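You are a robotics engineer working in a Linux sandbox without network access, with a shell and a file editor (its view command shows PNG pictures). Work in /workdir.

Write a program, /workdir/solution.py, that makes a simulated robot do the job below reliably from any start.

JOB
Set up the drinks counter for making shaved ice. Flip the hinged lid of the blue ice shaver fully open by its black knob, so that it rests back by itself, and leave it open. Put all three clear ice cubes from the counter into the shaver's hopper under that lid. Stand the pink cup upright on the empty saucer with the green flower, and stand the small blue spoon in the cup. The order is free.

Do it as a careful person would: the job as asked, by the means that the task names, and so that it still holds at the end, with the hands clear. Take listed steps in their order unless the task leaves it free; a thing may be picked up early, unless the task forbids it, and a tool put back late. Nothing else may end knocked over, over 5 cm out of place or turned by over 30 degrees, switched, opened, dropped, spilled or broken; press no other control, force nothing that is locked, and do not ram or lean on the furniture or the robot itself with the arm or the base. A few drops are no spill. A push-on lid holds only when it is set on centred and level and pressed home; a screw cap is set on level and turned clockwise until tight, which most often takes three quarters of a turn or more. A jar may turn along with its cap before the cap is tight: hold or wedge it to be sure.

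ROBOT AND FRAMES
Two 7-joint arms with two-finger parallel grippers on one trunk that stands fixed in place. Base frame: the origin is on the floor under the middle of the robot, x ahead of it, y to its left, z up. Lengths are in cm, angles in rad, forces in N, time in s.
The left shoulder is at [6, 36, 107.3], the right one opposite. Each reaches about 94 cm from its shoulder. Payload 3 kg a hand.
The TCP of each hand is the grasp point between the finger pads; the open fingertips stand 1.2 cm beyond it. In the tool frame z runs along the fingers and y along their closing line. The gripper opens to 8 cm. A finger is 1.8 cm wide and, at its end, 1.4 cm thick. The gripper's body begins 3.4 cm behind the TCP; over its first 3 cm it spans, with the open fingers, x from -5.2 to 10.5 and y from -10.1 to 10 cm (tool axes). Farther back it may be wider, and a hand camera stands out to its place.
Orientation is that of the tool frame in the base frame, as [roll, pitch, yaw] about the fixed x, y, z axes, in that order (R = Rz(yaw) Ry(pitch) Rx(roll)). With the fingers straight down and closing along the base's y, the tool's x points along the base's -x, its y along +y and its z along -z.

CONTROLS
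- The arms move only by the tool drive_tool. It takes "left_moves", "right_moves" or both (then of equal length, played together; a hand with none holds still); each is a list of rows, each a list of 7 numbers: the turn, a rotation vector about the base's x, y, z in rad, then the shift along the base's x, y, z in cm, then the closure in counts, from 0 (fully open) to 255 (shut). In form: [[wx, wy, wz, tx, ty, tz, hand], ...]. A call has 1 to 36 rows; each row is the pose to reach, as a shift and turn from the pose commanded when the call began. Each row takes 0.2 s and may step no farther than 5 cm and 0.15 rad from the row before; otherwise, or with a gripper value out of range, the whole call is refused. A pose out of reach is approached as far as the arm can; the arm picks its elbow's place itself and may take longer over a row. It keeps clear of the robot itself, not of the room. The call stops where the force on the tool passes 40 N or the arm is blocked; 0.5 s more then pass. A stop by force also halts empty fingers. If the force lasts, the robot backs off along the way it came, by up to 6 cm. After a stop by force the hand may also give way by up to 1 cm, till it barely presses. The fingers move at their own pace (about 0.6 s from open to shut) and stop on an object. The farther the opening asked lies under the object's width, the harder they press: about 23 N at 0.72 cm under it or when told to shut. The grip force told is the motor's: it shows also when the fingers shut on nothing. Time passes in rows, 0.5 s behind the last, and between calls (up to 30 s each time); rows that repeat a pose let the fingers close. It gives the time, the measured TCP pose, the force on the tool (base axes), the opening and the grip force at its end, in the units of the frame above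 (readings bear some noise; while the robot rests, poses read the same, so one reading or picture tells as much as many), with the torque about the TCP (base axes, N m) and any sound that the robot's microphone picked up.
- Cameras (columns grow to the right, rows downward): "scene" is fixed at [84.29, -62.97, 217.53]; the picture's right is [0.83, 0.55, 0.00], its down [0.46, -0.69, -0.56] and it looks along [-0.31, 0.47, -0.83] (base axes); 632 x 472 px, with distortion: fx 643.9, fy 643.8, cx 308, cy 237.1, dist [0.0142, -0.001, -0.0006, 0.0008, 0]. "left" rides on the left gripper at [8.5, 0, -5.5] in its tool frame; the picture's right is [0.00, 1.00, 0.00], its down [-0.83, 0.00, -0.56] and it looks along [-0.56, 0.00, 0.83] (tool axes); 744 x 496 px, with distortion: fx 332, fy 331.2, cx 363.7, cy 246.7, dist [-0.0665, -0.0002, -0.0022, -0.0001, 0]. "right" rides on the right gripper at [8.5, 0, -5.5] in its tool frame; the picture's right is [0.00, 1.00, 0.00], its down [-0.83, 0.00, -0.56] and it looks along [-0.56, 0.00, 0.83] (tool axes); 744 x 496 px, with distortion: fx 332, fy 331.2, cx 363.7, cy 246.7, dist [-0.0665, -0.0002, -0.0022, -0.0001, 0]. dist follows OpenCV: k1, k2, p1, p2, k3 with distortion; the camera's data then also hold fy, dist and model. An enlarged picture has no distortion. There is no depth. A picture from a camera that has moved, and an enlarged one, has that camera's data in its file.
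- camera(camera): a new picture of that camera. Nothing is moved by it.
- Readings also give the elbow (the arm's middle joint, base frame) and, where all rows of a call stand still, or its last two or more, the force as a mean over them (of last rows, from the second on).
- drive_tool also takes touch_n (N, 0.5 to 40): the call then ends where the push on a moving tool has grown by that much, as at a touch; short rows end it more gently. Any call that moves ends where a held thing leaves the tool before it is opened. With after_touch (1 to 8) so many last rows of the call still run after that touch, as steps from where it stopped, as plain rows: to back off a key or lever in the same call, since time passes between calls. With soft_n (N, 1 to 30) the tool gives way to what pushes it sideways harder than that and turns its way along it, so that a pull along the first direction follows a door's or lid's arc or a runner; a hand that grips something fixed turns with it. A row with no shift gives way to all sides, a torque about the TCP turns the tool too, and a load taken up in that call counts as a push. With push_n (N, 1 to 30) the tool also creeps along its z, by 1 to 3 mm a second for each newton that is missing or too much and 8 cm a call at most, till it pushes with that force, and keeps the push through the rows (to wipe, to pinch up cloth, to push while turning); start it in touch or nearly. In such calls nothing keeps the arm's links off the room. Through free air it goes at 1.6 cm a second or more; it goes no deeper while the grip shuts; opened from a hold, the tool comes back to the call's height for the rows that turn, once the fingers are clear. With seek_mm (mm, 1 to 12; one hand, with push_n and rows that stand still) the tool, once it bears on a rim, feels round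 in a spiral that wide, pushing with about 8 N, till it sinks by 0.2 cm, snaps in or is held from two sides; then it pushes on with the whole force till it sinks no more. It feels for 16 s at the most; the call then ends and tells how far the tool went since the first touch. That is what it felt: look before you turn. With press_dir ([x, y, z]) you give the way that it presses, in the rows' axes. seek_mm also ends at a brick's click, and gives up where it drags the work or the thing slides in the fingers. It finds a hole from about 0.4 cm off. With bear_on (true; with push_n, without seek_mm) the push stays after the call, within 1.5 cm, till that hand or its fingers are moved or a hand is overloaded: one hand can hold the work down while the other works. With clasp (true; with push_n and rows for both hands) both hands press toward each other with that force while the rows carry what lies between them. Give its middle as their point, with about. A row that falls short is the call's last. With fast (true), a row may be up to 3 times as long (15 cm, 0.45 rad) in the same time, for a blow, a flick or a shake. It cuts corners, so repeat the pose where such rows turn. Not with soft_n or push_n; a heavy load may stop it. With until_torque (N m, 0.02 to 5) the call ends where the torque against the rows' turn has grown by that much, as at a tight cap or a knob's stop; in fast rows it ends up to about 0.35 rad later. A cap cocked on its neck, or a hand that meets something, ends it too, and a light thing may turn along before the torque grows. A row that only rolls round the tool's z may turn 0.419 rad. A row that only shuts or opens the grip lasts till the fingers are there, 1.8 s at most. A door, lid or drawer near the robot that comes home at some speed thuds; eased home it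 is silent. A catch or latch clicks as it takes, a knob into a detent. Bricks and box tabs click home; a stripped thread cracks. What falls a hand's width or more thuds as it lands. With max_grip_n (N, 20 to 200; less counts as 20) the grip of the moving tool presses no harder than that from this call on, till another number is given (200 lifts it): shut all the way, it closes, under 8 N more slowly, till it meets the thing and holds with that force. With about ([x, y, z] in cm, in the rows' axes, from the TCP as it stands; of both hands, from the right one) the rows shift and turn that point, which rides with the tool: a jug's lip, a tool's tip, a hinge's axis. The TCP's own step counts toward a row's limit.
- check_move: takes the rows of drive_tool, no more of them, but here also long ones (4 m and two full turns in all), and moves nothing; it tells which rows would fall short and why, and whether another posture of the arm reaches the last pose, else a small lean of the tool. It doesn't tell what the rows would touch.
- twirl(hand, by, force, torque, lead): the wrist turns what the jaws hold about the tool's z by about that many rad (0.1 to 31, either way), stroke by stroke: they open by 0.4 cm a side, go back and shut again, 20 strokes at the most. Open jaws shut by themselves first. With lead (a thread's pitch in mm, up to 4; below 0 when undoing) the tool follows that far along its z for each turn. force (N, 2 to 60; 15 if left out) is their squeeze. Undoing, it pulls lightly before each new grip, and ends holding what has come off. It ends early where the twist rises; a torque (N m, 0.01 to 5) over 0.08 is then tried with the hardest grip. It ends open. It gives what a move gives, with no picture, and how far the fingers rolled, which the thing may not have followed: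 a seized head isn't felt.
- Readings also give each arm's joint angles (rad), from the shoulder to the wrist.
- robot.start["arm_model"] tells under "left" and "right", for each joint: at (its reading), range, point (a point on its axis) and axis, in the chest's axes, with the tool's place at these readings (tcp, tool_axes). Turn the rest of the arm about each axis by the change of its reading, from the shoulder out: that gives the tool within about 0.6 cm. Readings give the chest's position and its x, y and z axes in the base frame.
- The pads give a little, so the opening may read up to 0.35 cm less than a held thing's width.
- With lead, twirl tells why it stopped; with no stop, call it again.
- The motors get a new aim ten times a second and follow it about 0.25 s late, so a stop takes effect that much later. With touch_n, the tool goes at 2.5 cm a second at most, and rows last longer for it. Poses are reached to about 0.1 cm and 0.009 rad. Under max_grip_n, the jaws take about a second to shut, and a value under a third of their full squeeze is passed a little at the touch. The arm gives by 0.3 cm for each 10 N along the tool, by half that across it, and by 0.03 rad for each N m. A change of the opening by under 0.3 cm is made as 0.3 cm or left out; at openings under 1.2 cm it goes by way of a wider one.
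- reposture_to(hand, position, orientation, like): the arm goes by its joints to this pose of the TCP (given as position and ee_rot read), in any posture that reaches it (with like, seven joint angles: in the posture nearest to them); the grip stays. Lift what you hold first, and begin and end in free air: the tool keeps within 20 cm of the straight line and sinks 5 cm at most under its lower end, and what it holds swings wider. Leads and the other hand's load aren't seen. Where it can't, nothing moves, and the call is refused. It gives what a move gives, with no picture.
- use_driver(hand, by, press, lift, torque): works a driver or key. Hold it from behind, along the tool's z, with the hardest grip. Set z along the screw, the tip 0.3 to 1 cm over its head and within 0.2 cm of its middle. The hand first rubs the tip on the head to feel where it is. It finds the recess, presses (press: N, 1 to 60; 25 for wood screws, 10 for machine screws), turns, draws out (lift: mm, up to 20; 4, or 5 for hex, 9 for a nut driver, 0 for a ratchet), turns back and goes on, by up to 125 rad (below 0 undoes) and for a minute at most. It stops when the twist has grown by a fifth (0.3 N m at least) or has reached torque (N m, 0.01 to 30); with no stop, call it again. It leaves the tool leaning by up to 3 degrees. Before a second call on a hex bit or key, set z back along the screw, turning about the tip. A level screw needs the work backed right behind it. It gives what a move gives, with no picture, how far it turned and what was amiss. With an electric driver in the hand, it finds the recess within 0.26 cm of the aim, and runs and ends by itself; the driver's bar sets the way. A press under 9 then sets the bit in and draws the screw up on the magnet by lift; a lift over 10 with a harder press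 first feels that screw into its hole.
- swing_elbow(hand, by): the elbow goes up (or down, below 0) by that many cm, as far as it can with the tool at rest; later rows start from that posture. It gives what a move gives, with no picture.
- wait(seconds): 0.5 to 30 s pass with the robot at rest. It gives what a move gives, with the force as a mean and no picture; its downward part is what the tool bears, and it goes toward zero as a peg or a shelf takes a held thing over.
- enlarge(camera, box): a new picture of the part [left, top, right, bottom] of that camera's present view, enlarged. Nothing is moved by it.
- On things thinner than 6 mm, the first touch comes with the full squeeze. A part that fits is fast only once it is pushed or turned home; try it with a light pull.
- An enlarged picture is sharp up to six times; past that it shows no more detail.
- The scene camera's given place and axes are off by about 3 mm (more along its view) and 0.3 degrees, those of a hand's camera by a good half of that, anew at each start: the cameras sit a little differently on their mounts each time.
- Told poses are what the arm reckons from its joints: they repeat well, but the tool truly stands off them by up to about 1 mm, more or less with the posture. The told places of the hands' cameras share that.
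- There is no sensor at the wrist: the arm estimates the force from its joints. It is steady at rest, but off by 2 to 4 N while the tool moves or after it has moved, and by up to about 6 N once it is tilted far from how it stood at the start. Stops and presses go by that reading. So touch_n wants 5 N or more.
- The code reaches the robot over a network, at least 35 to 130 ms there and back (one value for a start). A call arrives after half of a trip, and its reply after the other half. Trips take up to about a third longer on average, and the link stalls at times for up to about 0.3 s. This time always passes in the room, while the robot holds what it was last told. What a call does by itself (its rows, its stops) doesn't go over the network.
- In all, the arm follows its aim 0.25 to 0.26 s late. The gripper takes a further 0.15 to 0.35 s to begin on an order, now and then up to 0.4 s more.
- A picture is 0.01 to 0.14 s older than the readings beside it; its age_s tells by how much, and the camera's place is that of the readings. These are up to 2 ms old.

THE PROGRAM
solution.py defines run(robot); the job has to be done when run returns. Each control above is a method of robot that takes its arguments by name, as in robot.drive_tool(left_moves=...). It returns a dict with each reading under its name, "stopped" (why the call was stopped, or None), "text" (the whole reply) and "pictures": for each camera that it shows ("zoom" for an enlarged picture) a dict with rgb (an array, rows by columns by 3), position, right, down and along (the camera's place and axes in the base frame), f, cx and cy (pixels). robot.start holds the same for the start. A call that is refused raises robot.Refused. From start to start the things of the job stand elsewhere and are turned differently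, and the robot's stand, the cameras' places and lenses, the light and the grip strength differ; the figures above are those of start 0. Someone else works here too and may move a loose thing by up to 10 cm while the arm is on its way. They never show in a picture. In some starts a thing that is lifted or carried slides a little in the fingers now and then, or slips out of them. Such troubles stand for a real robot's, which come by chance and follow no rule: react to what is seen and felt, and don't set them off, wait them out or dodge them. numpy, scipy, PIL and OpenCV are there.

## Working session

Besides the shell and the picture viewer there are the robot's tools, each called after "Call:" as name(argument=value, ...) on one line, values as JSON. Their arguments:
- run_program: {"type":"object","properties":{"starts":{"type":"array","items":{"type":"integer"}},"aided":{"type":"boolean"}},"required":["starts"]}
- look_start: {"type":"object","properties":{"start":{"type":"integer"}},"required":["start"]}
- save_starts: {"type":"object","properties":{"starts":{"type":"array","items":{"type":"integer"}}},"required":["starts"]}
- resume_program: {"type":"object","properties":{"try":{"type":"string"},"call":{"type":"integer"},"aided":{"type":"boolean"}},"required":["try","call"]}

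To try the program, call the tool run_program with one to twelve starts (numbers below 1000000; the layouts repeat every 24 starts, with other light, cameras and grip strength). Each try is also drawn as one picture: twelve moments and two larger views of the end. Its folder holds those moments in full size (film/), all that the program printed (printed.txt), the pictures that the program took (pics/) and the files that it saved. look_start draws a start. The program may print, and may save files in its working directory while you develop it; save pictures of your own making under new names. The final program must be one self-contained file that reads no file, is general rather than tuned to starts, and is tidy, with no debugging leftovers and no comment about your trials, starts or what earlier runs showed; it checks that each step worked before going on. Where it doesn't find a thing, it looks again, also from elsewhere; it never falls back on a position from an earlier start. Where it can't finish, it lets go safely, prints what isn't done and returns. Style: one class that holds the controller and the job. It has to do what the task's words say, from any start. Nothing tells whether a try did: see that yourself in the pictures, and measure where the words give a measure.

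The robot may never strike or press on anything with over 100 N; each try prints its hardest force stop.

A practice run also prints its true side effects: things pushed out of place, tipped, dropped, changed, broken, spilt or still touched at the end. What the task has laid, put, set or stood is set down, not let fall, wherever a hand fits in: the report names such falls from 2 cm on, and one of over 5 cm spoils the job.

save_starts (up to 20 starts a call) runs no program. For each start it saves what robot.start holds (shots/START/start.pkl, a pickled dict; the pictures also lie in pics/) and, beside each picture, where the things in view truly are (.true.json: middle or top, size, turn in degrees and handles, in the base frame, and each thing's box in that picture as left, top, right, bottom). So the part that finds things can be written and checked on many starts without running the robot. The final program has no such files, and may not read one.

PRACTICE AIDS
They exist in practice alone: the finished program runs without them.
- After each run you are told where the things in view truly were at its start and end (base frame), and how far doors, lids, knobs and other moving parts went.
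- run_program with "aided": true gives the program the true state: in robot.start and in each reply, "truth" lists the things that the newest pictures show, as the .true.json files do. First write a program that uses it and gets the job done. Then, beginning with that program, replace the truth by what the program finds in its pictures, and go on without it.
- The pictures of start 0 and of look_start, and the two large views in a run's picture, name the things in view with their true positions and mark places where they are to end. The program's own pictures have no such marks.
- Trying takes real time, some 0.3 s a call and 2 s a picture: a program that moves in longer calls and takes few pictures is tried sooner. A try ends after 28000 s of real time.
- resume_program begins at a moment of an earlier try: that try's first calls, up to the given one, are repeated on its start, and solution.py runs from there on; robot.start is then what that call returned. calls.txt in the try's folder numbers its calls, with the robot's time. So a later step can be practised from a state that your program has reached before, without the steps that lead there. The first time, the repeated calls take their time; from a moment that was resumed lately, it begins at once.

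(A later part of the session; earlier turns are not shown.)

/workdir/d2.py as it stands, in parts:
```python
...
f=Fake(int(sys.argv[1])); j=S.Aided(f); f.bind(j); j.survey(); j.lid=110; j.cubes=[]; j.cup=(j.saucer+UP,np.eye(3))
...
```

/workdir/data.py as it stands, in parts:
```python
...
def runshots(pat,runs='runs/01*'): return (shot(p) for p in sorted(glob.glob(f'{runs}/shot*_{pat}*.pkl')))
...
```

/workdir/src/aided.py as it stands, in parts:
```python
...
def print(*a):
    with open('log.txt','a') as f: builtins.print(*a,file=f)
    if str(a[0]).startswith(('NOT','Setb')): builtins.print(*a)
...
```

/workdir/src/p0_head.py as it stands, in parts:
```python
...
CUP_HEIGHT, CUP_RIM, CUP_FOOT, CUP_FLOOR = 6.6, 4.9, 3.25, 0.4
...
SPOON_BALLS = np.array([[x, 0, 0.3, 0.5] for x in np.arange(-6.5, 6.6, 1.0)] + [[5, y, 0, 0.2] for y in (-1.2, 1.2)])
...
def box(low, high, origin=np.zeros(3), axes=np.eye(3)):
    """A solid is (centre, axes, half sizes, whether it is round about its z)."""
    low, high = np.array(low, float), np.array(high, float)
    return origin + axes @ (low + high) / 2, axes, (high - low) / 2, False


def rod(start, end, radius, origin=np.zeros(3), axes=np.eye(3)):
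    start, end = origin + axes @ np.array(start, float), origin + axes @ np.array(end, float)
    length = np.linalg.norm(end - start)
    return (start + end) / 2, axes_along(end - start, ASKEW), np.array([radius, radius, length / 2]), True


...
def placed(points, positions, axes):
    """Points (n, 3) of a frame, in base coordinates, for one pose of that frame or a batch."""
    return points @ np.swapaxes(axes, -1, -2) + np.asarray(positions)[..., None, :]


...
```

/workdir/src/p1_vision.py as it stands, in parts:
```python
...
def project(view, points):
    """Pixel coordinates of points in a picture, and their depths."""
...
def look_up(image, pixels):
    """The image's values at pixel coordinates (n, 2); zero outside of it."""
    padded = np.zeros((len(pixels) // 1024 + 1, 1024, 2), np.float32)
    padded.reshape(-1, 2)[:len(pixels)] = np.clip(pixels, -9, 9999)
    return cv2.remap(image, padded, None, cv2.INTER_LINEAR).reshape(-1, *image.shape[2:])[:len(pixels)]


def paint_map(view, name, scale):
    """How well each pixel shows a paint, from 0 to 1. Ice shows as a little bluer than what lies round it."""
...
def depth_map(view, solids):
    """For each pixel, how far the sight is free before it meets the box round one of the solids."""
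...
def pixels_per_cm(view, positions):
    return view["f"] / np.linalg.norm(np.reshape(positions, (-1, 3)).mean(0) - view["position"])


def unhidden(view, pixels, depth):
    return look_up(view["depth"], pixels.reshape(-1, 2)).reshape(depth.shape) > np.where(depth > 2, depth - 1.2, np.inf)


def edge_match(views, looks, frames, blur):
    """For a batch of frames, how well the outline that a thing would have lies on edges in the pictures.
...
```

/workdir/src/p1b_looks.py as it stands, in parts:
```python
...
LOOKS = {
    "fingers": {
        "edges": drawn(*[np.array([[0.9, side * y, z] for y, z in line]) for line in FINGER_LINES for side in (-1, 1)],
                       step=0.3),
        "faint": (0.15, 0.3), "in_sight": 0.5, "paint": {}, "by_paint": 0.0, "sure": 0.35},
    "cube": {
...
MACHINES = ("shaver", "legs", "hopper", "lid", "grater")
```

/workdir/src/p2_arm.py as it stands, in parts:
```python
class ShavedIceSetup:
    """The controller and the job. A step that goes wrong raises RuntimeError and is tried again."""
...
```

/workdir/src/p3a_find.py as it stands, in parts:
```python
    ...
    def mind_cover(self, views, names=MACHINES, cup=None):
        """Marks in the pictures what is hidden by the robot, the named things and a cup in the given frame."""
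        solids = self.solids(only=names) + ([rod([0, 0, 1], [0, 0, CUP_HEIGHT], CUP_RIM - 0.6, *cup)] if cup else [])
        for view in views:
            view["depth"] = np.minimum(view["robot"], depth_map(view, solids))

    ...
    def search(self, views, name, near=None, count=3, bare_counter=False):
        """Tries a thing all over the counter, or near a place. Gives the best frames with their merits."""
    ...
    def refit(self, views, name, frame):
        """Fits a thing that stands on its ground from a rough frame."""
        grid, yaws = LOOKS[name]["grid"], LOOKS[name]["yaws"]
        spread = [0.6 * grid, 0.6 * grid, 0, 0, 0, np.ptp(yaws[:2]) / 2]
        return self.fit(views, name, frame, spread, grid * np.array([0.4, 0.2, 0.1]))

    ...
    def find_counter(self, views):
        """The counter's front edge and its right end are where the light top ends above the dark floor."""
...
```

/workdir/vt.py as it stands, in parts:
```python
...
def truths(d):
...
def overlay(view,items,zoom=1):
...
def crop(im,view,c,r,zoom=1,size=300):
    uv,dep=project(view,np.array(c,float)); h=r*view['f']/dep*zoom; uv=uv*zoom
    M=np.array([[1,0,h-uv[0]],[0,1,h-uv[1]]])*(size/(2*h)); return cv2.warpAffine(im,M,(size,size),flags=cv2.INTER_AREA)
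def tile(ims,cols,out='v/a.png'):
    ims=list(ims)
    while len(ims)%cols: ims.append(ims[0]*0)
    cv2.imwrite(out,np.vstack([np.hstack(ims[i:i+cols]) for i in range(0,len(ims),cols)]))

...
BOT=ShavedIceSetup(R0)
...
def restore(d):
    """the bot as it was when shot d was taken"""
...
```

```bash
cd /workdir && cut -c1-420 runs/019_start96/log.txt; ls runs/018_start96/pics | tail -70 | grep png | tr '\n' ' '
```

```text
  first_survey t=0 cpu=4.4 | shaver e[0.2,-0.1,0.0] m[0.53,0.53] | grater e[0.0,0.2,0.0] m[0.33,0.1]
STEP survey 0.0
  survey t=22 cpu=12.4 | shaver e[0.1,0.1,0.0] m[0.5,0.5] | grater e[0.0,0.2,0.0] m[0.33,0.1] | cup e[0.0,-0.0,0.0] m[0.78,0.78] | saucer e[0.0,0.1,0.0] m[0.58,0.56] | spoon e[-0.1,-0.0,0.0] m[0.78,0.6] | cubes [0.0,0.2,0.0] [0.1,0.2,0.0] [0.1,0.2,0.0] m[0.76,0.74,0.67,0.55,0.51,0.48] front 31.5 end -23.0
STEP open_lid 21.6
  inspect_shaver t=38 cpu=0.7 | shaver e[0.1,0.1,0.0] m[0.47] lid 0.0/-0.0
  swing to 113
  follow_shaver t=43 cpu=0.5 | shaver e[-0.0,0.1,0.0] m[0.44]
   settle 54.7 right touch [71.3,-8.0,123.6] [70.8,-8.2,124.1] [-0.8,-0.5,0.6] 2.14 []
  inspect_shaver t=62 cpu=0.6 | shaver e[0.2,0.1,0.0] m[0.49] lid 108.5/109.7
STEP load_ice 61.8
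  look_again t=70 cpu=0.3 | cubes [-0.0,-0.0,0.0] [0.1,0.2,0.0] [0.1,0.2,0.0] m[0.8,0.8,0.69,0.36,0.34,0.33,0.32]
   width cube 2.75 79.1
  release left 1.75
  follow_shaver t=84 cpu=0.4 | shaver e[0.1,0.0,0.0] m[0.41]
   let go cube [61.4,-8.2,113.9] 4.4 88.3
STEP load_ice 93.1
  look_again t=102 cpu=0.4 | cubes [-0.2,0.2,0.0] [0.1,0.2,0.0] m[0.82,0.71,0.39,0.27,0.27,0.2,0.15]
   width cube 2.75 110.9
  release right 1.75
  follow_shaver t=116 cpu=0.5 | shaver e[0.0,-0.1,0.0] m[0.42]
   let go cube [57.3,-8.4,113.7] 3.8 120.4
STEP load_ice 125.1
  look_again t=134 cpu=0.4 | cubes [0.0,0.0,0.0] m[0.9,0.85,0.55,0.4,0.38,0.34,0.32]
   width cube 2.75 143.4
  release left 1.25
  follow_shaver t=148 cpu=0.4 | shaver e[0.1,0.1,0.0] m[0.4]
   settle 152.7 left touch [60.5,-8.5,114.1] [60.5,-8.5,115.6] [-0.7,-0.8,2.0] 2.75 []
   let go cube [60.6,-8.6,115.0] 4.55 152.7
STEP set_cup 157.4
  look_again t=168 cpu=0.3 | cup e[0.1,-0.0,0.0] m[0.79,0.79]
   width cup 0.48 179.8
  look_at_cup_and_saucer t=185 cpu=1.3 | cup e[-0.0,-0.0,0.2] m[0.76,0.76] | saucer e[-0.3,-0.0,0.0] m[0.6,0.6]
   settle 190.1 left touch [47.6,25.8,95.3] [47.5,25.8,96.0] [0.1,-1.1,0.0] 0.48 []
   let go cup [48.2,30.0,91.2] 3.0 190.1
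  inspect_cup t=201 cpu=0.9 | cup e[-0.1,0.2,0.0] m[0.8,0.8] | saucer e[-0.2,0.1,0.0] m[0.69,0.69]
STEP stand_spoon 201.2
  look_again t=215 cpu=0.5 | spoon e[14.1,-1.3,0.0] m[0.7,0.58]
Setback: no clear motion was found.
STEP survey 214.9
  survey t=235 cpu=13.4 | shaver e[0.2,0.0,0.0] m[0.5,0.5] | grater e[0.0,0.2,0.0] m[0.31,0.08] | cup e[-0.2,0.2,0.0] m[0.72,0.72] | saucer e[-0.3,-0.1,0.0] m[0.58,0.58] | spoon e[-0.1,0.0,0.0] m[0.81,0.6] | cubes m[0.46,0.46,0.43,0.41,0.39,0.34] front 31.5 end -22.5
STEP stand_spoon 234.6
  look_again t=256 cpu=0.5 | spoon e[0.3,-0.0,0.0] m[0.78,0.73]
  look_again t=260 cpu=0.6 | spoon e[0.4,0.1,0.0] m[0.67,0.67]
   settle 268.7 left touch [37.9,-17.9,91.0] [37.9,-18.0,91.6] [1.1,-0.5,-0.7] 2.69 []
   width spoon 0.88 272.1
  look_at_spoon_and_cup t=279 cpu=0.8 | cup e[-0.3,0.2,0.0] m[0.68,0.68] | spoon e[-0.2,0.2,-0.1] m[0.61,0.46]
  look_at_spoon_and_cup t=281 cpu=0.8 | cup e[-0.3,0.2,0.0] m[0.69,0.69] | spoon e[0.1,0.1,-0.4] m[0.59,0.57]
   let go spoon [45.6,30.2,96.3] 2.6 286.1
  inspect_cup t=297 cpu=0.8 | cup e[-0.1,0.2,0.0] m[0.68,0.68] | saucer e[-0.2,0.1,0.0] m[0.64,0.64] | spoon e[-0.1,0.2,0.1] m[0.55]
STEP final_look 296.6
  inspect_shaver t=302 cpu=0.6 | shaver e[0.3,0.0,0.0] m[0.5] lid 108.0/109.8
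  survey t=320 cpu=11.2 | shaver e[0.2,0.0,0.0] m[0.51,0.51] | grater e[0.0,0.2,0.0] m[0.31,0.1] | cup e[-0.1,0.2,0.0] m[0.63,0.62] | saucer e[-0.3,-0.0,0.0] m[0.58,0.58] | cubes m[0.43,0.41,0.39,0.37,0.37,0.35] front 31.5 end -22.5
  inspect_cup t=339 cpu=0.8 | cup e[-0.1,0.2,0.0] m[0.69,0.69] | saucer e[-0.2,0.1,0.0] m[0.66,0.66] | spoon e[-0.0,0.1,-0.3] m[0.53]
STEP clear_hands 339.1
Done: the lid is fully open.
Done: all ice cubes are in the hopper.
Done: the cup stands on the saucer.
Done: the spoon stands in the cup.
222_left.png 224_left.png 225_scene.png 228_left.png 233_right.png 235_right.png 238_left.png 240_left.png 241_scene.png 245_left.png 251_right.png 253_right.png 256_left.png 258_left.png 259_scene.png 262_left.png 267_right.png 269_right.png 274_left.png 276_left.png 277_scene.png 280_left.png 285_right.png 287_right.png 290_left.png 292_left.png 293_scene.png 296_right.png 297_zoom.png 299_right.png 301_right.png 305_left.png 307_left.png 308_scene.png 312_right.png 
```

```bash
cd /workdir && cat data.py | head -40; ls runs/019_start96/*.pkl | tr '\n' ' '; cat > t30.py <<'EOF'
from vt import *
ds=list(runshots('look_again*','runs/019_start96'))
d=ds[4]; print(d['path'])
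v=restore(d); b=BOT
b.mind_cover([v],cup=b.cup)
F=b.search([v],'spoon',b.spoon[0]); print([(f[0],m) for f,m in F])
g=b.refit([v],'spoon',b.spoon); print(g)
im=overlay(v,[('spoon',f,(0,0,255)) for f,m in F]+[('spoon',g[0],(0,255,0))],1)
pm=paint_map(v,'navy',1)
tile([im,cv2.cvtColor((pm*255).astype(np.uint8),cv2.COLOR_GRAY2BGR)],2)
EOF
rm -f v/a.png; python3 t30.py
```

```text
import glob,json,pickle,numpy as np,cv2
from shotlib import shot
def startshots(n):
    st=pickle.load(open(f'shots/{n}/start.pkl','rb')); out=[]
    for c,v in st['pictures'].items():
        t=json.load(open(f'shots/{n}/pics/000_{c}.true.json'))
        v={k:(np.array(x,float) if isinstance(x,(list,tuple)) else x) for k,x in v.items()}
        out.append(dict(view=v,truth=t if isinstance(t,list) else t['things'],camera=c,tag='start',path=f'shots/{n}/{c}'))
    return out
def runshots(pat,runs='runs/01*'): return (shot(p) for p in sorted(glob.glob(f'{runs}/shot*_{pat}*.pkl')))
def things(d,name): return [t for t in d['truth'] if t['name']==name and 'centre' in t]
runs/019_start96/shot001_scan_right.pkl runs/019_start96/shot002_scan_right.pkl runs/019_start96/shot003_scan_left.pkl runs/019_start96/shot004_scan_left.pkl runs/019_start96/shot005_survey_scene.pkl runs/019_start96/shot006_inspect_shaver_right.pkl runs/019_start96/shot007_inspect_shaver_left.pkl runs/019_start96/shot008_follow_shaver_right.pkl runs/019_start96/shot009_follow_shaver_left.pkl runs/019_start96/shot010_inspect_shaver_right.pkl runs/019_start96/shot011_inspect_shaver_left.pkl runs/019_start96/shot012_look_again_left.pkl runs/019_start96/shot013_follow_shaver_left.pkl runs/019_start96/shot014_follow_shaver_right.pkl runs/019_start96/shot015_look_again_right.pkl runs/019_start96/shot016_follow_shaver_right.pkl runs/019_start96/shot017_follow_shaver_left.pkl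 runs/019_start96/shot018_look_again_left.pkl runs/019_start96/shot019_follow_shaver_left.pkl runs/019_start96/shot020_follow_shaver_right.pkl runs/019_start96/shot021_look_again_left.pkl runs/019_start96/shot022_look_at_cup_and_saucer_left.pkl runs/019_start96/shot023_look_at_cup_and_saucer_right.pkl runs/019_start96/shot024_inspect_cup_right.pkl runs/019_start96/shot025_look_again_left.pkl runs/019_start96/shot026_scan_right.pkl runs/019_start96/shot027_scan_right.pkl runs/019_start96/shot028_scan_left.pkl runs/019_start96/shot029_scan_left.pkl runs/019_start96/shot030_survey_scene.pkl runs/019_start96/shot031_look_again_left.pkl runs/019_start96/shot032_look_again_left.pkl runs/019_start96/shot033_look_at_spoon_and_cup_left.pkl runs/019_start96/shot034_look_at_spoon_and_cup_right.pkl runs/019_start96/shot035_look_at_spoon_and_cup_left.pkl runs/019_start96/shot036_look_at_spoon_and_cup_right.pkl runs/019_start96/shot037_inspect_cup_right.pkl runs/019_start96/shot038_inspect_shaver_right.pkl runs/019_start96/shot039_inspect_shaver_left.pkl runs/019_start96/shot040_scan_right.pkl runs/019_start96/shot041_scan_right.pkl runs/019_start96/shot042_scan_left.pkl runs/019_start96/shot043_scan_left.pkl runs/019_start96/shot044_survey_scene.pkl runs/019_start96/shot045_inspect_cup_right.pkl runs/019_start96/shot025_look_again_left.pkl
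[(array([ 51.42, -10.41,  90.2 ]), np.float64(0.70190359195487)), (array([50.87, -9.12, 91.6 ]), np.float64(0.5855610702296546)), (array([49.48, -7.04, 91.6 ]), np.float64(0.5807672458397621))]
((array([37.46, -8.18, 90.2 ]), array([[ 0.8 , -0.61,  0.  ],
       [ 0.61,  0.8 ,  0.  ],
       [ 0.  ,  0.  ,  1.  ]])), np.float64(0.5039434917719803))
```

View /workdir/v/a.png

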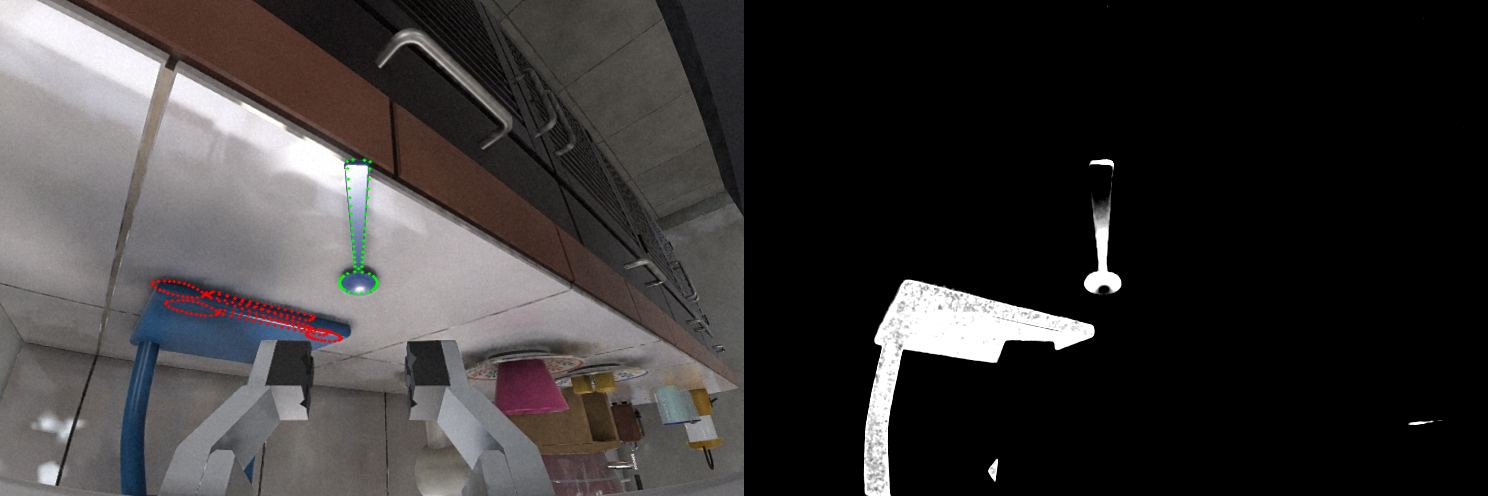

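```bash
cd /workdir && grep -n "def solids" -A10 src/p2_arm.py; cat > t31.py <<'EOF'
from vt import *
import sys
def test(views,near,T,mask):
    b=BOT
    b.mind_cover(views,cup=b.cup)
    if mask:
        foot=box([-10.5,-9.5,0],[10.5,9.5,3],*b.shaver)
        for v in views: v['depth']=np.minimum(v['depth'],depth_map(v,[foot]))
    F=b.search(views,'spoon',near,4)
    if near is not None and b.spoon: F.append(b.refit(views,'spoon',b.spoon))
    real=[m for f,m in F if T and np.linalg.norm(f[0][:2]-T[0][:2])<1.2]; fake=[(m,f[0]) for f,m in F if not T or np.linalg.norm(f[0][:2]-T[0][:2])>8]
    return max(real,default=0),max(fake,default=(0,np.zeros(3)),key=lambda p:p[0])
for run in sorted(glob.glob(sys.argv[1])):
    S=list(runshots('scan*',run))
    out=[]
    sets=[(S[i:i+4],False) for i in range(0,len(S)-3,4)][:1]+[(S[-4:],False)]+[([d],True) for d in runshots('look_again*',run) if d['state']['loaded']>=3 and d['state']['spoon'] and d['state']['cup'] and np.linalg.norm(d['state']['cup'][0][:2]-d['state']['saucer'][:2])<2]
    for ds,close in sets:
        views=[restore(d) for d in ds]
        TT={k:v for d in ds for k,v in truths(d).items()}
        if BOT.front is None:
            BOT.shaver=TT['shaver'][0]; BOT.grater=TT['grater'][0]; BOT.find_counter(views); BOT.cup=TT['cup'][0]
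        T=TT.get('spoon',[None])[0]
        if T and T[0][2]>93: T=None
        near=BOT.spoon[0] if close else None
        a=test(views,near,T,False); c=test(views,near,T,True)
        out.append('%s real %.2f>%.2f fake %.2f>%.2f%s'%('C' if close else 'S',a[0],c[0],a[1][0],c[1][0],str(c[1][1].round(0)) if c[1][0]>0.4 else ''))
    print(run[5:],' | '.join(out),flush=True)
EOF
(python3 t31.py 'runs/01[79]_start*' > o0 2>&1 &  python3 t31.py 'runs/013_start*' > o1 2>&1; wait); cat o0 o1
```

```text
118:    def solids(self, without=(), only=None):
119-        """Everything that stands on or behind the counter, as far as it is known."""
120-        parts = {"wall": [box([(self.front or 20.0) + COUNTER_DEPTH, -150, 0], [200, 150, 250])]}
121-        if self.shaver is not None:
122-            wall = box([HOPPER_HALF, -6.2, HOPPER_FLOOR - 1], [6.2, 6.2, 26])
123-            foot, axes = self.shaver
124-            parts["shaver"] = [box([-10, -9, 0], [10, 9, 1.5], foot, axes),
125-                               box([-6.2, -6.2, 15.4], [6.2, 6.2, HOPPER_FLOOR], foot, axes),
126-                               rod([0, -7.6, 16.5], [0, -7.6, 26.9], 1.0, foot, axes),
127-                               rod([0, -7.9, 26.5], [0, -16.6, 26.5], 1.6, foot, axes)]
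128-            parts["legs"] = [rod([low[0], y, low[1]], [high[0], y, high[1]], 1.5, foot, axes) for y in (-6, 6)
Traceback (most recent call last):
  File "/workdir/t31.py", line 21, in <module>
    BOT.shaver=TT['shaver'][0]; BOT.grater=TT['grater'][0]; BOT.find_counter(views); BOT.cup=TT['cup'][0]
                                                            ~~~~~~~~~~~~~~~~^^^^^^^
  File "<string>", line 944, in find_counter
  File "<string>", line 937, in edge
  File "<string>", line 326, in unhidden
KeyError: 'depth'
Traceback (most recent call last):
  File "/workdir/t31.py", line 21, in <module>
    BOT.shaver=TT['shaver'][0]; BOT.grater=TT['grater'][0]; BOT.find_counter(views); BOT.cup=TT['cup'][0]
                                                            ~~~~~~~~~~~~~~~~^^^^^^^
  File "<string>", line 944, in find_counter
  File "<string>", line 937, in edge
  File "<string>", line 326, in unhidden
KeyError: 'depth'
```

```bash
cd /workdir && sed -i 's/; BOT.find_counter(views);/; BOT.mind_cover(views); BOT.find_counter(views);/' t31.py; (python3 t31.py 'runs/01[79]_start*' > o0 2>&1 &  python3 t31.py 'runs/013_start*' > o1 2>&1; wait); cat o0 o1
```

```text
017_start84 S real 0.61>0.61 fake 0.33>0.31 | S real 0.00>0.00 fake 0.40>0.40 | C real 0.71>0.71 fake 0.48>0.48[ 38. -15.  90.]
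017_start85 S real 0.75>0.75 fake 0.52>0.37 | S real 0.00>0.00 fake 0.53>0.55[52.  6. 92.] | C real 0.87>0.87 fake 0.71>0.71[36.  7. 90.]
017_start86 S real 0.76>0.76 fake 0.44>0.36 | S real 0.00>0.00 fake 0.44>0.43[41. 39. 90.] | C real 0.75>0.75 fake 0.65>0.66[29. 11. 90.] | C real 0.60>0.60 fake 0.48>0.42[46. -4. 90.]
017_start87 S real 0.77>0.77 fake 0.54>0.34 | S real 0.00>0.00 fake 0.53>0.57[62. -9. 92.] | C real 0.82>0.82 fake 0.47>0.47[ 39. -24.  90.]
017_start88 S real 0.75>0.75 fake 0.41>0.39 | S real 0.00>0.00 fake 0.43>0.18 | C real 0.51>0.51 fake 0.46>0.46[42. -2. 90.]
017_start89 S real 0.75>0.75 fake 0.43>0.34 | S real 0.00>0.00 fake 0.43>0.37 | C real 0.84>0.84 fake 0.71>0.71[37.  7. 90.] | C real 0.74>0.74 fake 0.36>0.37
017_start90 S real 0.61>0.61 fake 0.49>0.49[ 48. -27.  90.] | S real 0.00>0.00 fake 0.46>0.54[69.  1. 92.] | C real 0.84>0.84 fake 0.47>0.49[ 58. -10.  92.]
017_start91 S real 0.73>0.73 fake 0.55>0.43[63. -4. 92.] | S real 0.00>0.00 fake 0.51>0.47[68. -4. 92.] | C real 0.87>0.87 fake 0.61>0.62[44.  4. 90.]
017_start92 S real 0.77>0.77 fake 0.59>0.59[ 45. -12.  90.] | S real 0.00>0.00 fake 0.58>0.57[52. -4. 92.] | C real 0.80>0.80 fake 0.71>0.54[ 44. -13.  92.]
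017_start93 S real 0.73>0.73 fake 0.56>0.57[ 69. -11.  92.] | S real 0.00>0.00 fake 0.56>0.60[77. -4. 92.] | C real 0.86>0.86 fake 0.57>0.58[ 68. -14.  92.] | C real 0.85>0.85 fake 0.53>0.47[ 68. -15.  90.]
017_start94 S real 0.73>0.73 fake 0.57>0.51[ 70. -22.  90.] | S real 0.00>0.00 fake 0.54>0.51[ 68. -11.  92.] | C real 0.80>0.80 fake 0.46>0.50[ 69. -24.  90.]
017_start95 S real 0.73>0.73 fake 0.34>0.34 | S real 0.00>0.00 fake 0.37>0.22 | C real 0.81>0.81 fake 0.75>0.75[39. -8. 90.]
019_start96 S real 0.78>0.78 fake 0.60>0.38 | S real 0.00>0.00 fake 0.58>0.37 | C real 0.50>0.50 fake 0.69>0.63[51. -5. 92.] | C real 0.78>0.78 fake 0.72>0.62[ 52. -14.  90.] | C real 0.67>0.67 fake 0.60>0.62[ 52. -13.  90.]
013_start72 S real 0.71>0.71 fake 0.35>0.37 | S real 0.00>0.00 fake 0.42>0.43[49. 33. 90.] | C real 0.64>0.64 fake 0.41>0.38
013_start73 S real 0.79>0.79 fake 0.56>0.61[65. -1. 92.] | S real 0.00>0.00 fake 0.59>0.61[71.  6. 92.] | C real 0.81>0.81 fake 0.47>0.47[53. -1. 90.]
013_start74 S real 0.65>0.65 fake 0.48>0.51[72.  1. 90.] | S real 0.00>0.00 fake 0.48>0.45[73.  1. 90.] | C real 0.80>0.80 fake 0.50>0.45[56.  4. 90.] | C real 0.84>0.84 fake 0.47>0.48[60. -8. 92.]
013_start75 S real 0.79>0.79 fake 0.48>0.38 | S real 0.00>0.00 fake 0.48>0.51[64. -4. 92.] | C real 0.82>0.82 fake 0.48>0.48[ 32. -15.  90.]
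013_start76 S real 0.75>0.75 fake 0.51>0.35 | S real 0.00>0.00 fake 0.57>0.35 | C real 0.66>0.66 fake 0.53>0.53[61.  4. 92.]
013_start77 S real 0.77>0.77 fake 0.51>0.42[54. -4. 92.] | S real 0.00>0.00 fake 0.47>0.53[52. -5. 92.] | C real 0.80>0.80 fake 0.69>0.73[28.  7. 90.] | C real 0.76>0.76 fake 0.44>0.44[ 43. -12.  92.]
013_start78 S real 0.73>0.73 fake 0.57>0.34 | S real 0.00>0.00 fake 0.60>0.62[ 55. -10.  92.] | C real 0.83>0.83 fake 0.73>0.72[ 33. -14.  90.] | C real 0.72>0.72 fake 0.59>0.58[54. -6. 92.] | C real 0.78>0.78 fake 0.57>0.59[55. -6. 92.]
013_start79 S real 0.76>0.76 fake 0.52>0.42[ 47. -10.  90.] | S real 0.00>0.00 fake 0.58>0.28 | C real 0.75>0.75 fake 0.51>0.51[48. -8. 92.]
013_start80 S real 0.71>0.71 fake 0.47>0.34 | S real 0.00>0.00 fake 0.46>0.29 | C real 0.74>0.74 fake 0.59>0.58[ 60. -28.  90.] | C real 0.71>0.71 fake 0.46>0.46[51. -2. 90.]
013_start81 S real 0.74>0.74 fake 0.45>0.34 | S real 0.00>0.00 fake 0.44>0.26 | C real 0.84>0.84 fake 0.64>0.65[31. -9. 90.] | C real 0.79>0.79 fake 0.43>0.44[48.  2. 90.]
013_start82 S real 0.77>0.77 fake 0.52>0.49[63. -4. 92.] | S real 0.00>0.00 fake 0.60>0.50[57. -4. 92.] | C real 0.86>0.86 fake 0.67>0.68[40. -9. 90.]
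013_start83 S real 0.79>0.79 fake 0.58>0.57[67. -4. 92.] | S real 0.00>0.00 fake 0.58>0.20 | C real 0.86>0.86 fake 0.66>0.63[ 52. -14.  90.] | C real 0.86>0.86 fake 0.68>0.67[ 56. -21.  90.]
```

```bash
cd /workdir && cat > t32.py <<'EOF'
from vt import *
import sys
import vt
FL=np.concatenate([np.linspace([-6,s*1.5,0],[1.5,s*1.5,0],6) for s in(-1,1)]+[np.array([[4,s*2.4,0],[6,s*2.4,0]]) for s in (-1,1)])
def pm(views, paints, frames, share):
    matched, in_sight, whole = 0.0, 0.0, np.inf
    for view, (name, spots) in itertools.product(views, paints.items()):
        scale = pixels_per_cm(view, frames[0])
        pixels, depth = project(view, placed(spots, *frames))
        weight = np.sqrt(scale) * unhidden(view, pixels, depth)
        matched += np.sum(weight * look_up(paint_map(view, name, scale), pixels.reshape(-1, 2)).reshape(depth.shape), 1)
        in_sight += weight.sum(1); whole=min(whole,np.sqrt(scale))
    n=sum(len(spots) for spots in paints.values())
    return matched / np.maximum(in_sight, max(1+n, share*whole*n))
CFG={}
def merit(self, views, name, frames, blur):
    L=dict(LOOKS[name],in_sight=CFG['e'])
    e=edge_match(views,L,frames,blur); p=pm(views,L['paint'],frames,CFG['p'])-CFG['w']*pm(views,{'navy':FL},frames,0)
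    return 0.5*e+0.5*p
orig=ShavedIceSetup.merit
def test(views,near,T,**cfg):
    b=BOT; CFG.update(cfg); ShavedIceSetup.merit=merit
    b.mind_cover(views,cup=b.cup)
    F=b.search(views,'spoon',near,4)
    if near is not None and b.spoon: F.append(b.refit(views,'spoon',b.spoon))
    def off(f): return np.linalg.norm(placed(SPOON_BALLS[:,:3],*f)-placed(SPOON_BALLS[:,:3],*T),axis=1).max() if T else 99
    real=[m for f,m in F if off(f)<1.5]; fake=[(m,f[0]) for f,m in F if off(f)>4]
    ShavedIceSetup.merit=orig
    return max(real,default=0),max(fake,default=(0,np.zeros(3)),key=lambda p:p[0])[0]
for run in sorted(glob.glob(sys.argv[1])):
    S=list(runshots('scan*',run))
    out=[]
    sets=[(S[i:i+4],False) for i in range(0,len(S)-3,4)][:1]+[(S[-4:],False)]+[([d],True) for d in runshots('look_again*',run) if d['state']['loaded']>=3 and d['state']['spoon'] and d['state']['cup'] and np.linalg.norm(d['state']['cup'][0][:2]-d['state']['saucer'][:2])<2]
    for ds,close in sets:
        views=[restore(d) for d in ds]
        TT={k:v for d in ds for k,v in truths(d).items()}
        if BOT.front is None:
            BOT.shaver=TT['shaver'][0]; BOT.grater=TT['grater'][0]; BOT.mind_cover(views); BOT.find_counter(views); BOT.cup=TT['cup'][0]
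        T=TT.get('spoon',[None])[0]
        if T and T[0][2]>93: T=None
        near=BOT.spoon[0] if close else None
        r=[test(views,near,T,**c) for c in (dict(e=.5,p=0,w=0),dict(e=.5,p=0,w=1.5),dict(e=.8,p=.8,w=1.5))]
        print(run[5:],'C' if close else 'S' if T else 'N',' '.join('%.2f %.2f'%x for x in r),flush=True)
EOF
(python3 t32.py 'runs/01[79]_start*' > o0 2>&1 &  python3 t32.py 'runs/013_start*' > o1 2>&1; wait); cat o0 o1 | sort -k2,2 -s
```

```text
017_start84 C 0.71 0.48 0.71 0.48 0.70 0.33
017_start85 C 0.87 0.70 0.87 0.70 0.87 0.51
017_start86 C 0.75 0.67 0.75 0.66 0.75 0.43
017_start86 C 0.60 0.48 0.60 0.38 0.56 0.34
017_start87 C 0.82 0.47 0.82 0.47 0.81 0.37
017_start88 C 0.51 0.46 0.51 0.46 0.49 0.36
017_start89 C 0.84 0.71 0.84 0.71 0.84 0.54
017_start89 C 0.74 0.36 0.74 0.37 0.69 0.45
017_start90 C 0.84 0.47 0.84 0.47 0.82 0.38
017_start91 C 0.87 0.63 0.87 0.62 0.87 0.52
017_start92 C 0.80 0.71 0.80 0.71 0.75 0.61
017_start93 C 0.86 0.57 0.86 0.47 0.83 0.37
017_start93 C 0.85 0.56 0.85 0.49 0.82 0.47
017_start94 C 0.80 0.46 0.80 0.46 0.74 0.49
017_start95 C 0.81 0.75 0.81 0.75 0.81 0.47
019_start96 C 0.50 0.69 0.50 0.69 0.48 0.59
019_start96 C 0.78 0.73 0.78 0.62 0.75 0.53
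019_start96 C 0.67 0.60 0.67 0.67 0.63 0.59
013_start72 C 0.64 0.40 0.64 0.35 0.59 0.33
013_start73 C 0.81 0.47 0.81 0.47 0.80 0.38
013_start74 C 0.80 0.50 0.80 0.46 0.77 0.37
013_start74 C 0.83 0.47 0.84 0.47 0.81 0.37
013_start75 C 0.82 0.48 0.82 0.48 0.80 0.36
013_start76 C 0.66 0.57 0.66 0.52 0.61 0.32
013_start77 C 0.80 0.69 0.80 0.68 0.80 0.48
013_start77 C 0.76 0.40 0.76 0.46 0.71 0.50
013_start78 C 0.83 0.73 0.83 0.71 0.83 0.43
013_start78 C 0.72 0.59 0.72 0.58 0.68 0.43
013_start78 C 0.78 0.57 0.78 0.61 0.73 0.45
013_start79 C 0.75 0.51 0.75 0.47 0.73 0.49
013_start80 C 0.74 0.60 0.74 0.59 0.67 0.49
013_start80 C 0.71 0.46 0.71 0.46 0.70 0.37
013_start81 C 0.84 0.63 0.83 0.64 0.84 0.42
013_start81 C 0.79 0.50 0.79 0.54 0.79 0.48
013_start82 C 0.86 0.67 0.86 0.67 0.86 0.51
013_start83 C 0.86 0.64 0.86 0.68 0.86 0.52
013_start83 C 0.86 0.67 0.86 0.68 0.86 0.49
017_start84 N 0.00 0.40 0.00 0.40 0.00 0.35
017_start85 N 0.00 0.53 0.00 0.36 0.00 0.35
017_start86 N 0.00 0.44 0.00 0.43 0.00 0.35
017_start87 N 0.00 0.53 0.00 0.52 0.00 0.49
017_start88 N 0.00 0.43 0.00 0.39 0.00 0.37
017_start89 N 0.00 0.43 0.00 0.37 0.00 0.31
017_start90 N 0.00 0.46 0.00 0.30 0.00 0.28
017_start91 N 0.00 0.51 0.00 0.39 0.00 0.37
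017_start92 N 0.00 0.58 0.00 0.43 0.00 0.43
017_start93 N 0.00 0.56 0.00 0.57 0.00 0.56
017_start94 N 0.00 0.55 0.00 0.54 0.00 0.50
017_start95 N 0.00 0.36 0.00 0.34 0.00 0.27
019_start96 N 0.00 0.58 0.00 0.37 0.00 0.37
013_start72 N 0.00 0.43 0.00 0.42 0.00 0.33
013_start73 N 0.00 0.59 0.00 0.62 0.00 0.61
013_start74 N 0.00 0.48 0.00 0.53 0.00 0.53
013_start75 N 0.00 0.48 0.00 0.40 0.00 0.34
013_start76 N 0.00 0.57 0.00 0.44 0.00 0.36
013_start77 N 0.00 0.47 0.00 0.31 0.00 0.31
013_start78 N 0.00 0.60 0.00 0.60 0.00 0.59
013_start79 N 0.00 0.58 0.00 0.51 0.00 0.44
013_start80 N 0.00 0.46 0.00 0.36 0.00 0.35
013_start81 N 0.00 0.44 0.00 0.31 0.00 0.26
013_start82 N 0.00 0.54 0.00 0.48 0.00 0.38
013_start83 N 0.00 0.58 0.00 0.46 0.00 0.39
017_start84 S 0.61 0.33 0.61 0.31 0.61 0.31
017_start85 S 0.75 0.52 0.75 0.52 0.75 0.50
017_start86 S 0.76 0.44 0.76 0.39 0.76 0.39
017_start87 S 0.77 0.54 0.77 0.34 0.77 0.34
017_start88 S 0.75 0.41 0.75 0.39 0.75 0.39
017_start89 S 0.75 0.43 0.75 0.35 0.75 0.38
017_start90 S 0.61 0.49 0.61 0.47 0.61 0.47
017_start91 S 0.73 0.55 0.73 0.54 0.73 0.44
017_start92 S 0.77 0.59 0.77 0.54 0.77 0.54
017_start93 S 0.73 0.56 0.73 0.54 0.73 0.47
017_start94 S 0.73 0.57 0.73 0.57 0.73 0.50
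017_start95 S 0.73 0.34 0.73 0.34 0.73 0.34
019_start96 S 0.78 0.60 0.78 0.38 0.78 0.39
013_start72 S 0.71 0.42 0.71 0.48 0.71 0.37
013_start73 S 0.79 0.56 0.79 0.62 0.79 0.62
013_start74 S 0.65 0.48 0.65 0.51 0.65 0.48
013_start75 S 0.79 0.48 0.79 0.42 0.79 0.38
013_start76 S 0.75 0.51 0.75 0.39 0.75 0.35
013_start77 S 0.77 0.51 0.77 0.37 0.77 0.37
013_start78 S 0.73 0.56 0.73 0.37 0.73 0.37
013_start79 S 0.76 0.51 0.76 0.39 0.76 0.56
013_start80 S 0.71 0.47 0.71 0.39 0.71 0.34
013_start81 S 0.74 0.45 0.74 0.37 0.74 0.34
013_start82 S 0.77 0.52 0.77 0.41 0.77 0.42
013_start83 S 0.79 0.58 0.79 0.46 0.79 0.46
```

```bash
cd /workdir && sed -n '1,/^for run in/p' t32.py | head -n -1 > t33lib.py && cat > t33.py <<'EOF'
exec(open('t33lib.py').read())
ims=[]
for run in ('runs/013_start73','runs/013_start78','runs/017_start93','runs/013_start74'):
    ds=list(runshots('scan*',run))[-4:]
    views=[restore(d) for d in ds]; b=BOT
    CFG.update(dict(e=.8,p=.8,w=1.5)); ShavedIceSetup.merit=merit
    b.mind_cover(views,cup=b.cup); f,m=b.search(views,'spoon',None,4)[0]; F=(f[0][None],f[1][None])
    print(run,f[0],m,b.shaver[0],edge_match(views,LOOKS['spoon'],F,0.06),pm(views,LOOKS['spoon']['paint'],F,.8),pm(views,{'navy':FL},F,0))
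    for v in views:
        w=dict(v); w['rgb']=(v['rgb']*np.where(v['depth']<200,0.6,1)[...,None]).astype(np.uint8); w['rgb'][...,1]=np.maximum(w['rgb'][...,1],paint_map(v,'navy',1)*200)
        ims.append(crop(overlay(w,[('spoon',f,(0,0,255))],2),v,f[0],16,2,330))
tile(ims,4)
EOF
rm -f v/a.png; python3 t33.py
```

```text
runs/013_start73 [73.45  5.43 90.2 ] 0.6038043180827583 [74.59 -3.05 90.  ] [0.31] [0.89] [0.]
runs/013_start78 [55.69 -7.36 90.2 ] 0.5894129768258143 [65.25 -8.12 90.  ] [0.19] [0.99] [0.]
runs/017_start93 [78.91 -4.59 90.2 ] 0.5540182035335959 [ 78.84 -13.14  90.  ] [0.34] [0.76] [0.]
runs/013_start74 [72.61  0.77 90.2 ] 0.5302029168970592 [69.77 -8.   90.  ] [0.34] [0.72] [0.]
```

View /workdir/v/a.png

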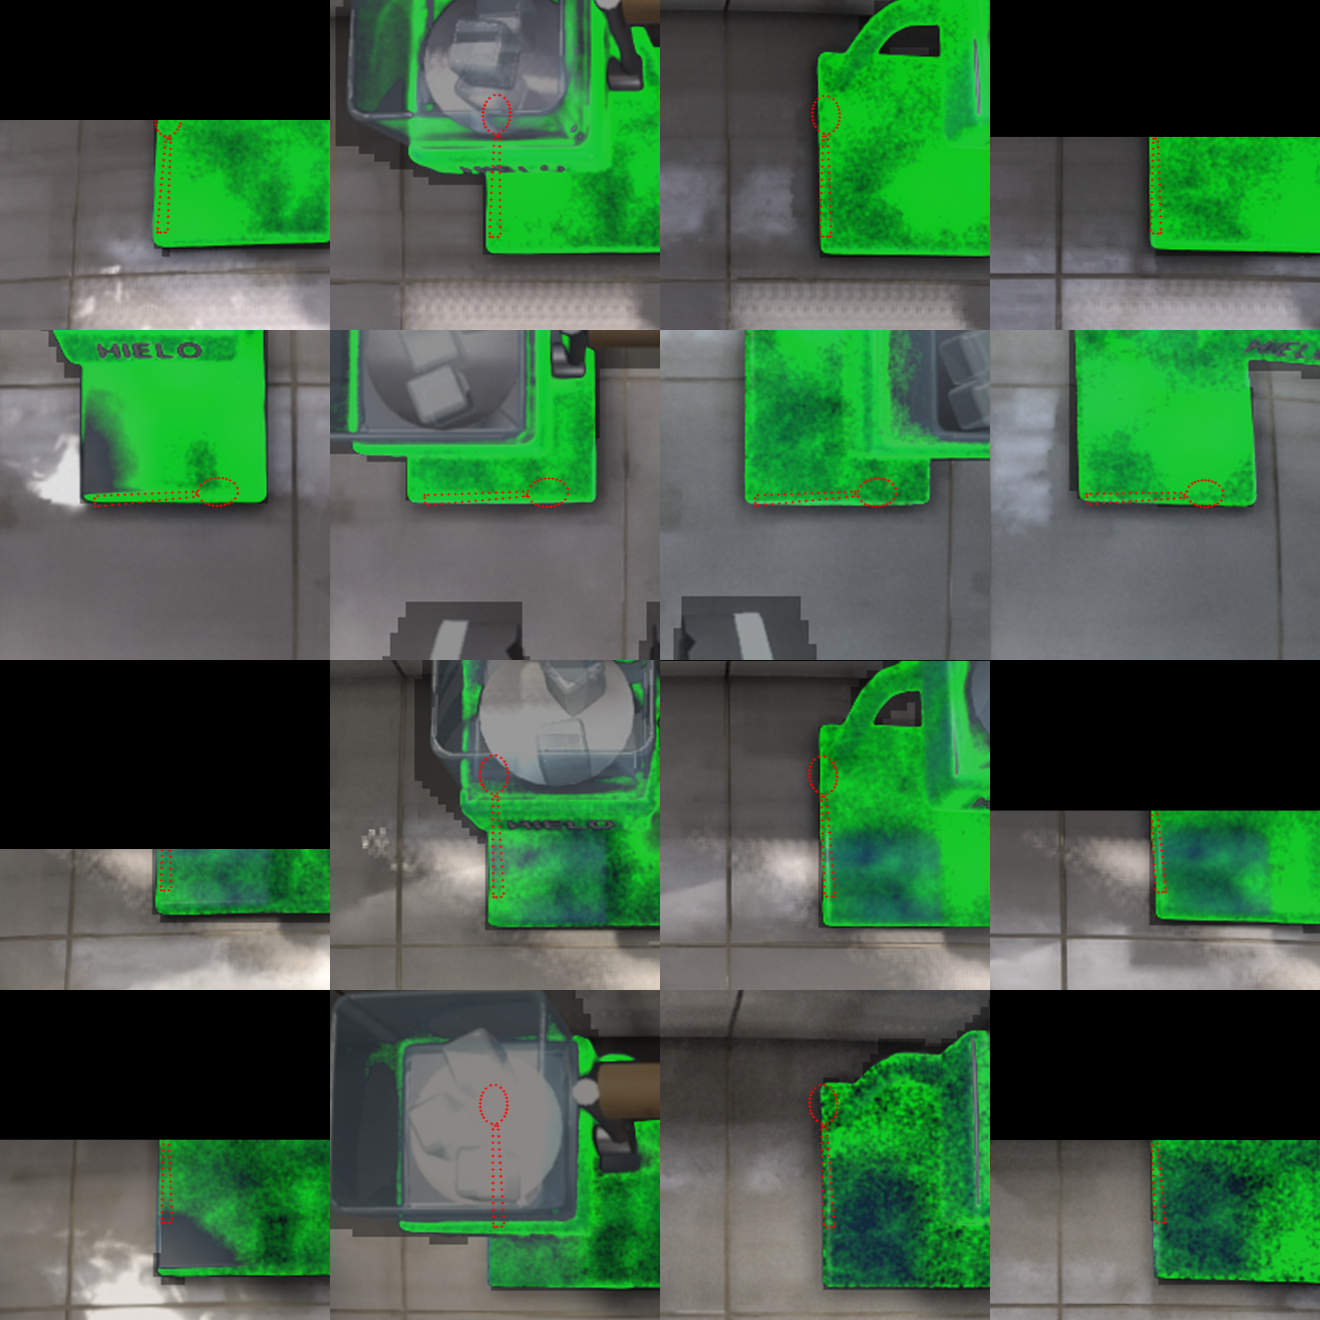

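```bash
cd /workdir && cat > t34.py <<'EOF'
exec(open('t33lib.py').read())
def test(views,near,T,foot,bare,**cfg):
    b=BOT; CFG.update(cfg); ShavedIceSetup.merit=merit
    solids=b.solids(only=MACHINES)[(0 if foot else 1):]+([rod([0, 0, 1], [0, 0, CUP_HEIGHT], CUP_RIM - 0.6, *b.cup)] if b.cup else [])
    for v in views: v['depth']=np.minimum(v['robot'],depth_map(v,solids))
    F=b.search(views,'spoon',near,4,bare)
    if near is not None and b.spoon: F.append(b.refit(views,'spoon',b.spoon))
    def off(f): return np.linalg.norm(placed(SPOON_BALLS[:,:3],*f)-placed(SPOON_BALLS[:,:3],*T),axis=1).max() if T else 99
    real=[m for f,m in F if off(f)<1.5]; fake=[(m,f[0]) for f,m in F if off(f)>4]
    ShavedIceSetup.merit=orig
    return max(real,default=0),max(fake,default=(0,np.zeros(3)),key=lambda p:p[0])[0]
for run in sorted(glob.glob(sys.argv[1])):
    S=list(runshots('scan*',run))
    sets=[(S[i:i+4],False) for i in range(0,len(S)-3,4)][:1]+[(S[-4:],False)]+[([d],True) for d in runshots('look_again*',run) if d['state']['loaded']>=3 and d['state']['spoon'] and d['state']['cup'] and np.linalg.norm(d['state']['cup'][0][:2]-d['state']['saucer'][:2])<2]
    for ds,close in sets:
        views=[restore(d) for d in ds]
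        TT={k:v for d in ds for k,v in truths(d).items()}
        if BOT.front is None:
            BOT.shaver=TT['shaver'][0]; BOT.grater=TT['grater'][0]; BOT.mind_cover(views); BOT.find_counter(views); BOT.cup=TT['cup'][0]
        T=TT.get('spoon',[None])[0]
        if T and T[0][2]>93: T=None
        near=BOT.spoon[0] if close else None
        r=[test(views,near,T,**c) for c in (dict(foot=0,bare=False,e=.5,p=0,w=1.5),dict(foot=0,bare=False,e=.7,p=.7,w=1.5),dict(foot=1,bare=True,e=.7,p=.7,w=0))]
        print(run[5:],'C' if close else 'S' if T else 'N',' | '.join('%.2f %.2f'%x for x in r),flush=True)
EOF
(python3 t34.py 'runs/01[79]_start*' > o0 2>&1 &  python3 t34.py 'runs/013_start*' > o1 2>&1; wait); cat o0 o1 | sort -k2,2 -s | cut -c10-
```

```text
84 C 0.71 0.48 | 0.71 0.37 | 0.71 0.37
85 C 0.87 0.70 | 0.87 0.51 | 0.87 0.53
86 C 0.75 0.67 | 0.75 0.41 | 0.75 0.44
86 C 0.60 0.35 | 0.58 0.35 | 0.58 0.34
87 C 0.82 0.47 | 0.82 0.41 | 0.82 0.41
88 C 0.51 0.46 | 0.51 0.41 | 0.51 0.41
89 C 0.84 0.71 | 0.84 0.46 | 0.84 0.53
89 C 0.74 0.37 | 0.72 0.34 | 0.72 0.34
90 C 0.84 0.47 | 0.84 0.42 | 0.84 0.42
91 C 0.87 0.63 | 0.87 0.54 | 0.87 0.55
92 C 0.80 0.40 | 0.78 0.43 | 0.78 0.50
93 C 0.86 0.47 | 0.86 0.41 | 0.86 0.54
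93 C 0.85 0.49 | 0.85 0.46 | 0.85 0.43
94 C 0.80 0.36 | 0.78 0.34 | 0.78 0.37
95 C 0.81 0.75 | 0.81 0.53 | 0.81 0.53
96 C 0.50 0.57 | 0.49 0.54 | 0.49 0.34
96 C 0.78 0.57 | 0.78 0.54 | 0.78 0.54
96 C 0.67 0.50 | 0.65 0.29 | 0.65 0.51
72 C 0.64 0.33 | 0.62 0.29 | 0.62 0.35
73 C 0.81 0.47 | 0.81 0.42 | 0.81 0.42
74 C 0.80 0.46 | 0.80 0.41 | 0.80 0.49
74 C 0.83 0.47 | 0.84 0.41 | 0.84 0.53
75 C 0.82 0.48 | 0.82 0.41 | 0.82 0.41
76 C 0.66 0.52 | 0.64 0.37 | 0.64 0.27
77 C 0.80 0.69 | 0.80 0.48 | 0.80 0.52
77 C 0.76 0.30 | 0.75 0.45 | 0.75 0.50
78 C 0.83 0.73 | 0.83 0.48 | 0.83 0.55
78 C 0.72 0.44 | 0.71 0.39 | 0.71 0.62
78 C 0.78 0.38 | 0.76 0.49 | 0.76 0.51
79 C 0.75 0.47 | 0.75 0.48 | 0.75 0.42
80 C 0.74 0.60 | 0.73 0.50 | 0.73 0.50
80 C 0.71 0.46 | 0.71 0.41 | 0.71 0.41
81 C 0.84 0.63 | 0.83 0.42 | 0.84 0.52
81 C 0.79 0.48 | 0.79 0.54 | 0.79 0.54
82 C 0.86 0.67 | 0.86 0.51 | 0.86 0.54
83 C 0.86 0.64 | 0.86 0.53 | 0.86 0.56
83 C 0.86 0.67 | 0.86 0.48 | 0.86 0.53
84 N 0.00 0.40 | 0.00 0.36 | 0.00 0.36
85 N 0.00 0.35 | 0.00 0.35 | 0.00 0.36
86 N 0.00 0.43 | 0.00 0.37 | 0.00 0.37
87 N 0.00 0.39 | 0.00 0.35 | 0.00 0.16
88 N 0.00 0.39 | 0.00 0.38 | 0.00 0.16
89 N 0.00 0.37 | 0.00 0.30 | 0.00 0.11
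90 N 0.00 0.32 | 0.00 0.32 | 0.00 0.14
91 N 0.00 0.39 | 0.00 0.38 | 0.00 0.23
92 N 0.00 0.43 | 0.00 0.43 | 0.00 0.29
93 N 0.00 0.50 | 0.00 0.42 | 0.00 0.39
94 N 0.00 0.54 | 0.00 0.52 | 0.00 0.18
95 N 0.00 0.32 | 0.00 0.27 | 0.00 0.22
96 N 0.00 0.36 | 0.00 0.36 | 0.00 0.23
72 N 0.00 0.43 | 0.00 0.37 | 0.00 0.14
73 N 0.00 0.54 | 0.00 0.50 | 0.00 0.30
74 N 0.00 0.44 | 0.00 0.34 | 0.00 0.12
75 N 0.00 0.40 | 0.00 0.35 | 0.00 0.16
76 N 0.00 0.45 | 0.00 0.37 | 0.00 0.19
77 N 0.00 0.31 | 0.00 0.31 | 0.00 0.24
78 N 0.00 0.48 | 0.00 0.46 | 0.00 0.21
79 N 0.00 0.51 | 0.00 0.43 | 0.00 0.20
80 N 0.00 0.35 | 0.00 0.35 | 0.00 0.11
81 N 0.00 0.27 | 0.00 0.27 | 0.00 0.26
82 N 0.00 0.48 | 0.00 0.37 | 0.00 0.27
83 N 0.00 0.46 | 0.00 0.46 | 0.00 0.21
84 S 0.61 0.31 | 0.61 0.31 | 0.61 0.31
85 S 0.75 0.41 | 0.75 0.41 | 0.75 0.48
86 S 0.76 0.49 | 0.76 0.49 | 0.76 0.50
87 S 0.77 0.34 | 0.77 0.34 | 0.77 0.52
88 S 0.75 0.39 | 0.75 0.39 | 0.75 0.45
89 S 0.75 0.34 | 0.75 0.34 | 0.75 0.38
90 S 0.61 0.47 | 0.61 0.47 | 0.61 0.48
91 S 0.73 0.37 | 0.73 0.37 | 0.73 0.50
92 S 0.77 0.46 | 0.77 0.46 | 0.77 0.54
93 S 0.73 0.52 | 0.73 0.51 | 0.73 0.46
94 S 0.73 0.57 | 0.73 0.54 | 0.73 0.48
95 S 0.73 0.36 | 0.73 0.42 | 0.73 0.34
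96 S 0.78 0.40 | 0.78 0.39 | 0.78 0.49
72 S 0.71 0.40 | 0.71 0.40 | 0.71 0.50
73 S 0.79 0.53 | 0.79 0.46 | 0.79 0.50
74 S 0.65 0.41 | 0.65 0.38 | 0.65 0.44
75 S 0.79 0.42 | 0.79 0.38 | 0.79 0.47
76 S 0.75 0.39 | 0.75 0.35 | 0.75 0.35
77 S 0.77 0.36 | 0.77 0.36 | 0.77 0.45
78 S 0.73 0.36 | 0.73 0.36 | 0.73 0.52
79 S 0.76 0.54 | 0.76 0.52 | 0.76 0.56
80 S 0.71 0.36 | 0.71 0.36 | 0.71 0.34
81 S 0.74 0.35 | 0.74 0.34 | 0.74 0.50
82 S 0.77 0.40 | 0.77 0.40 | 0.77 0.47
83 S 0.79 0.45 | 0.79 0.45 | 0.79 0.59
```

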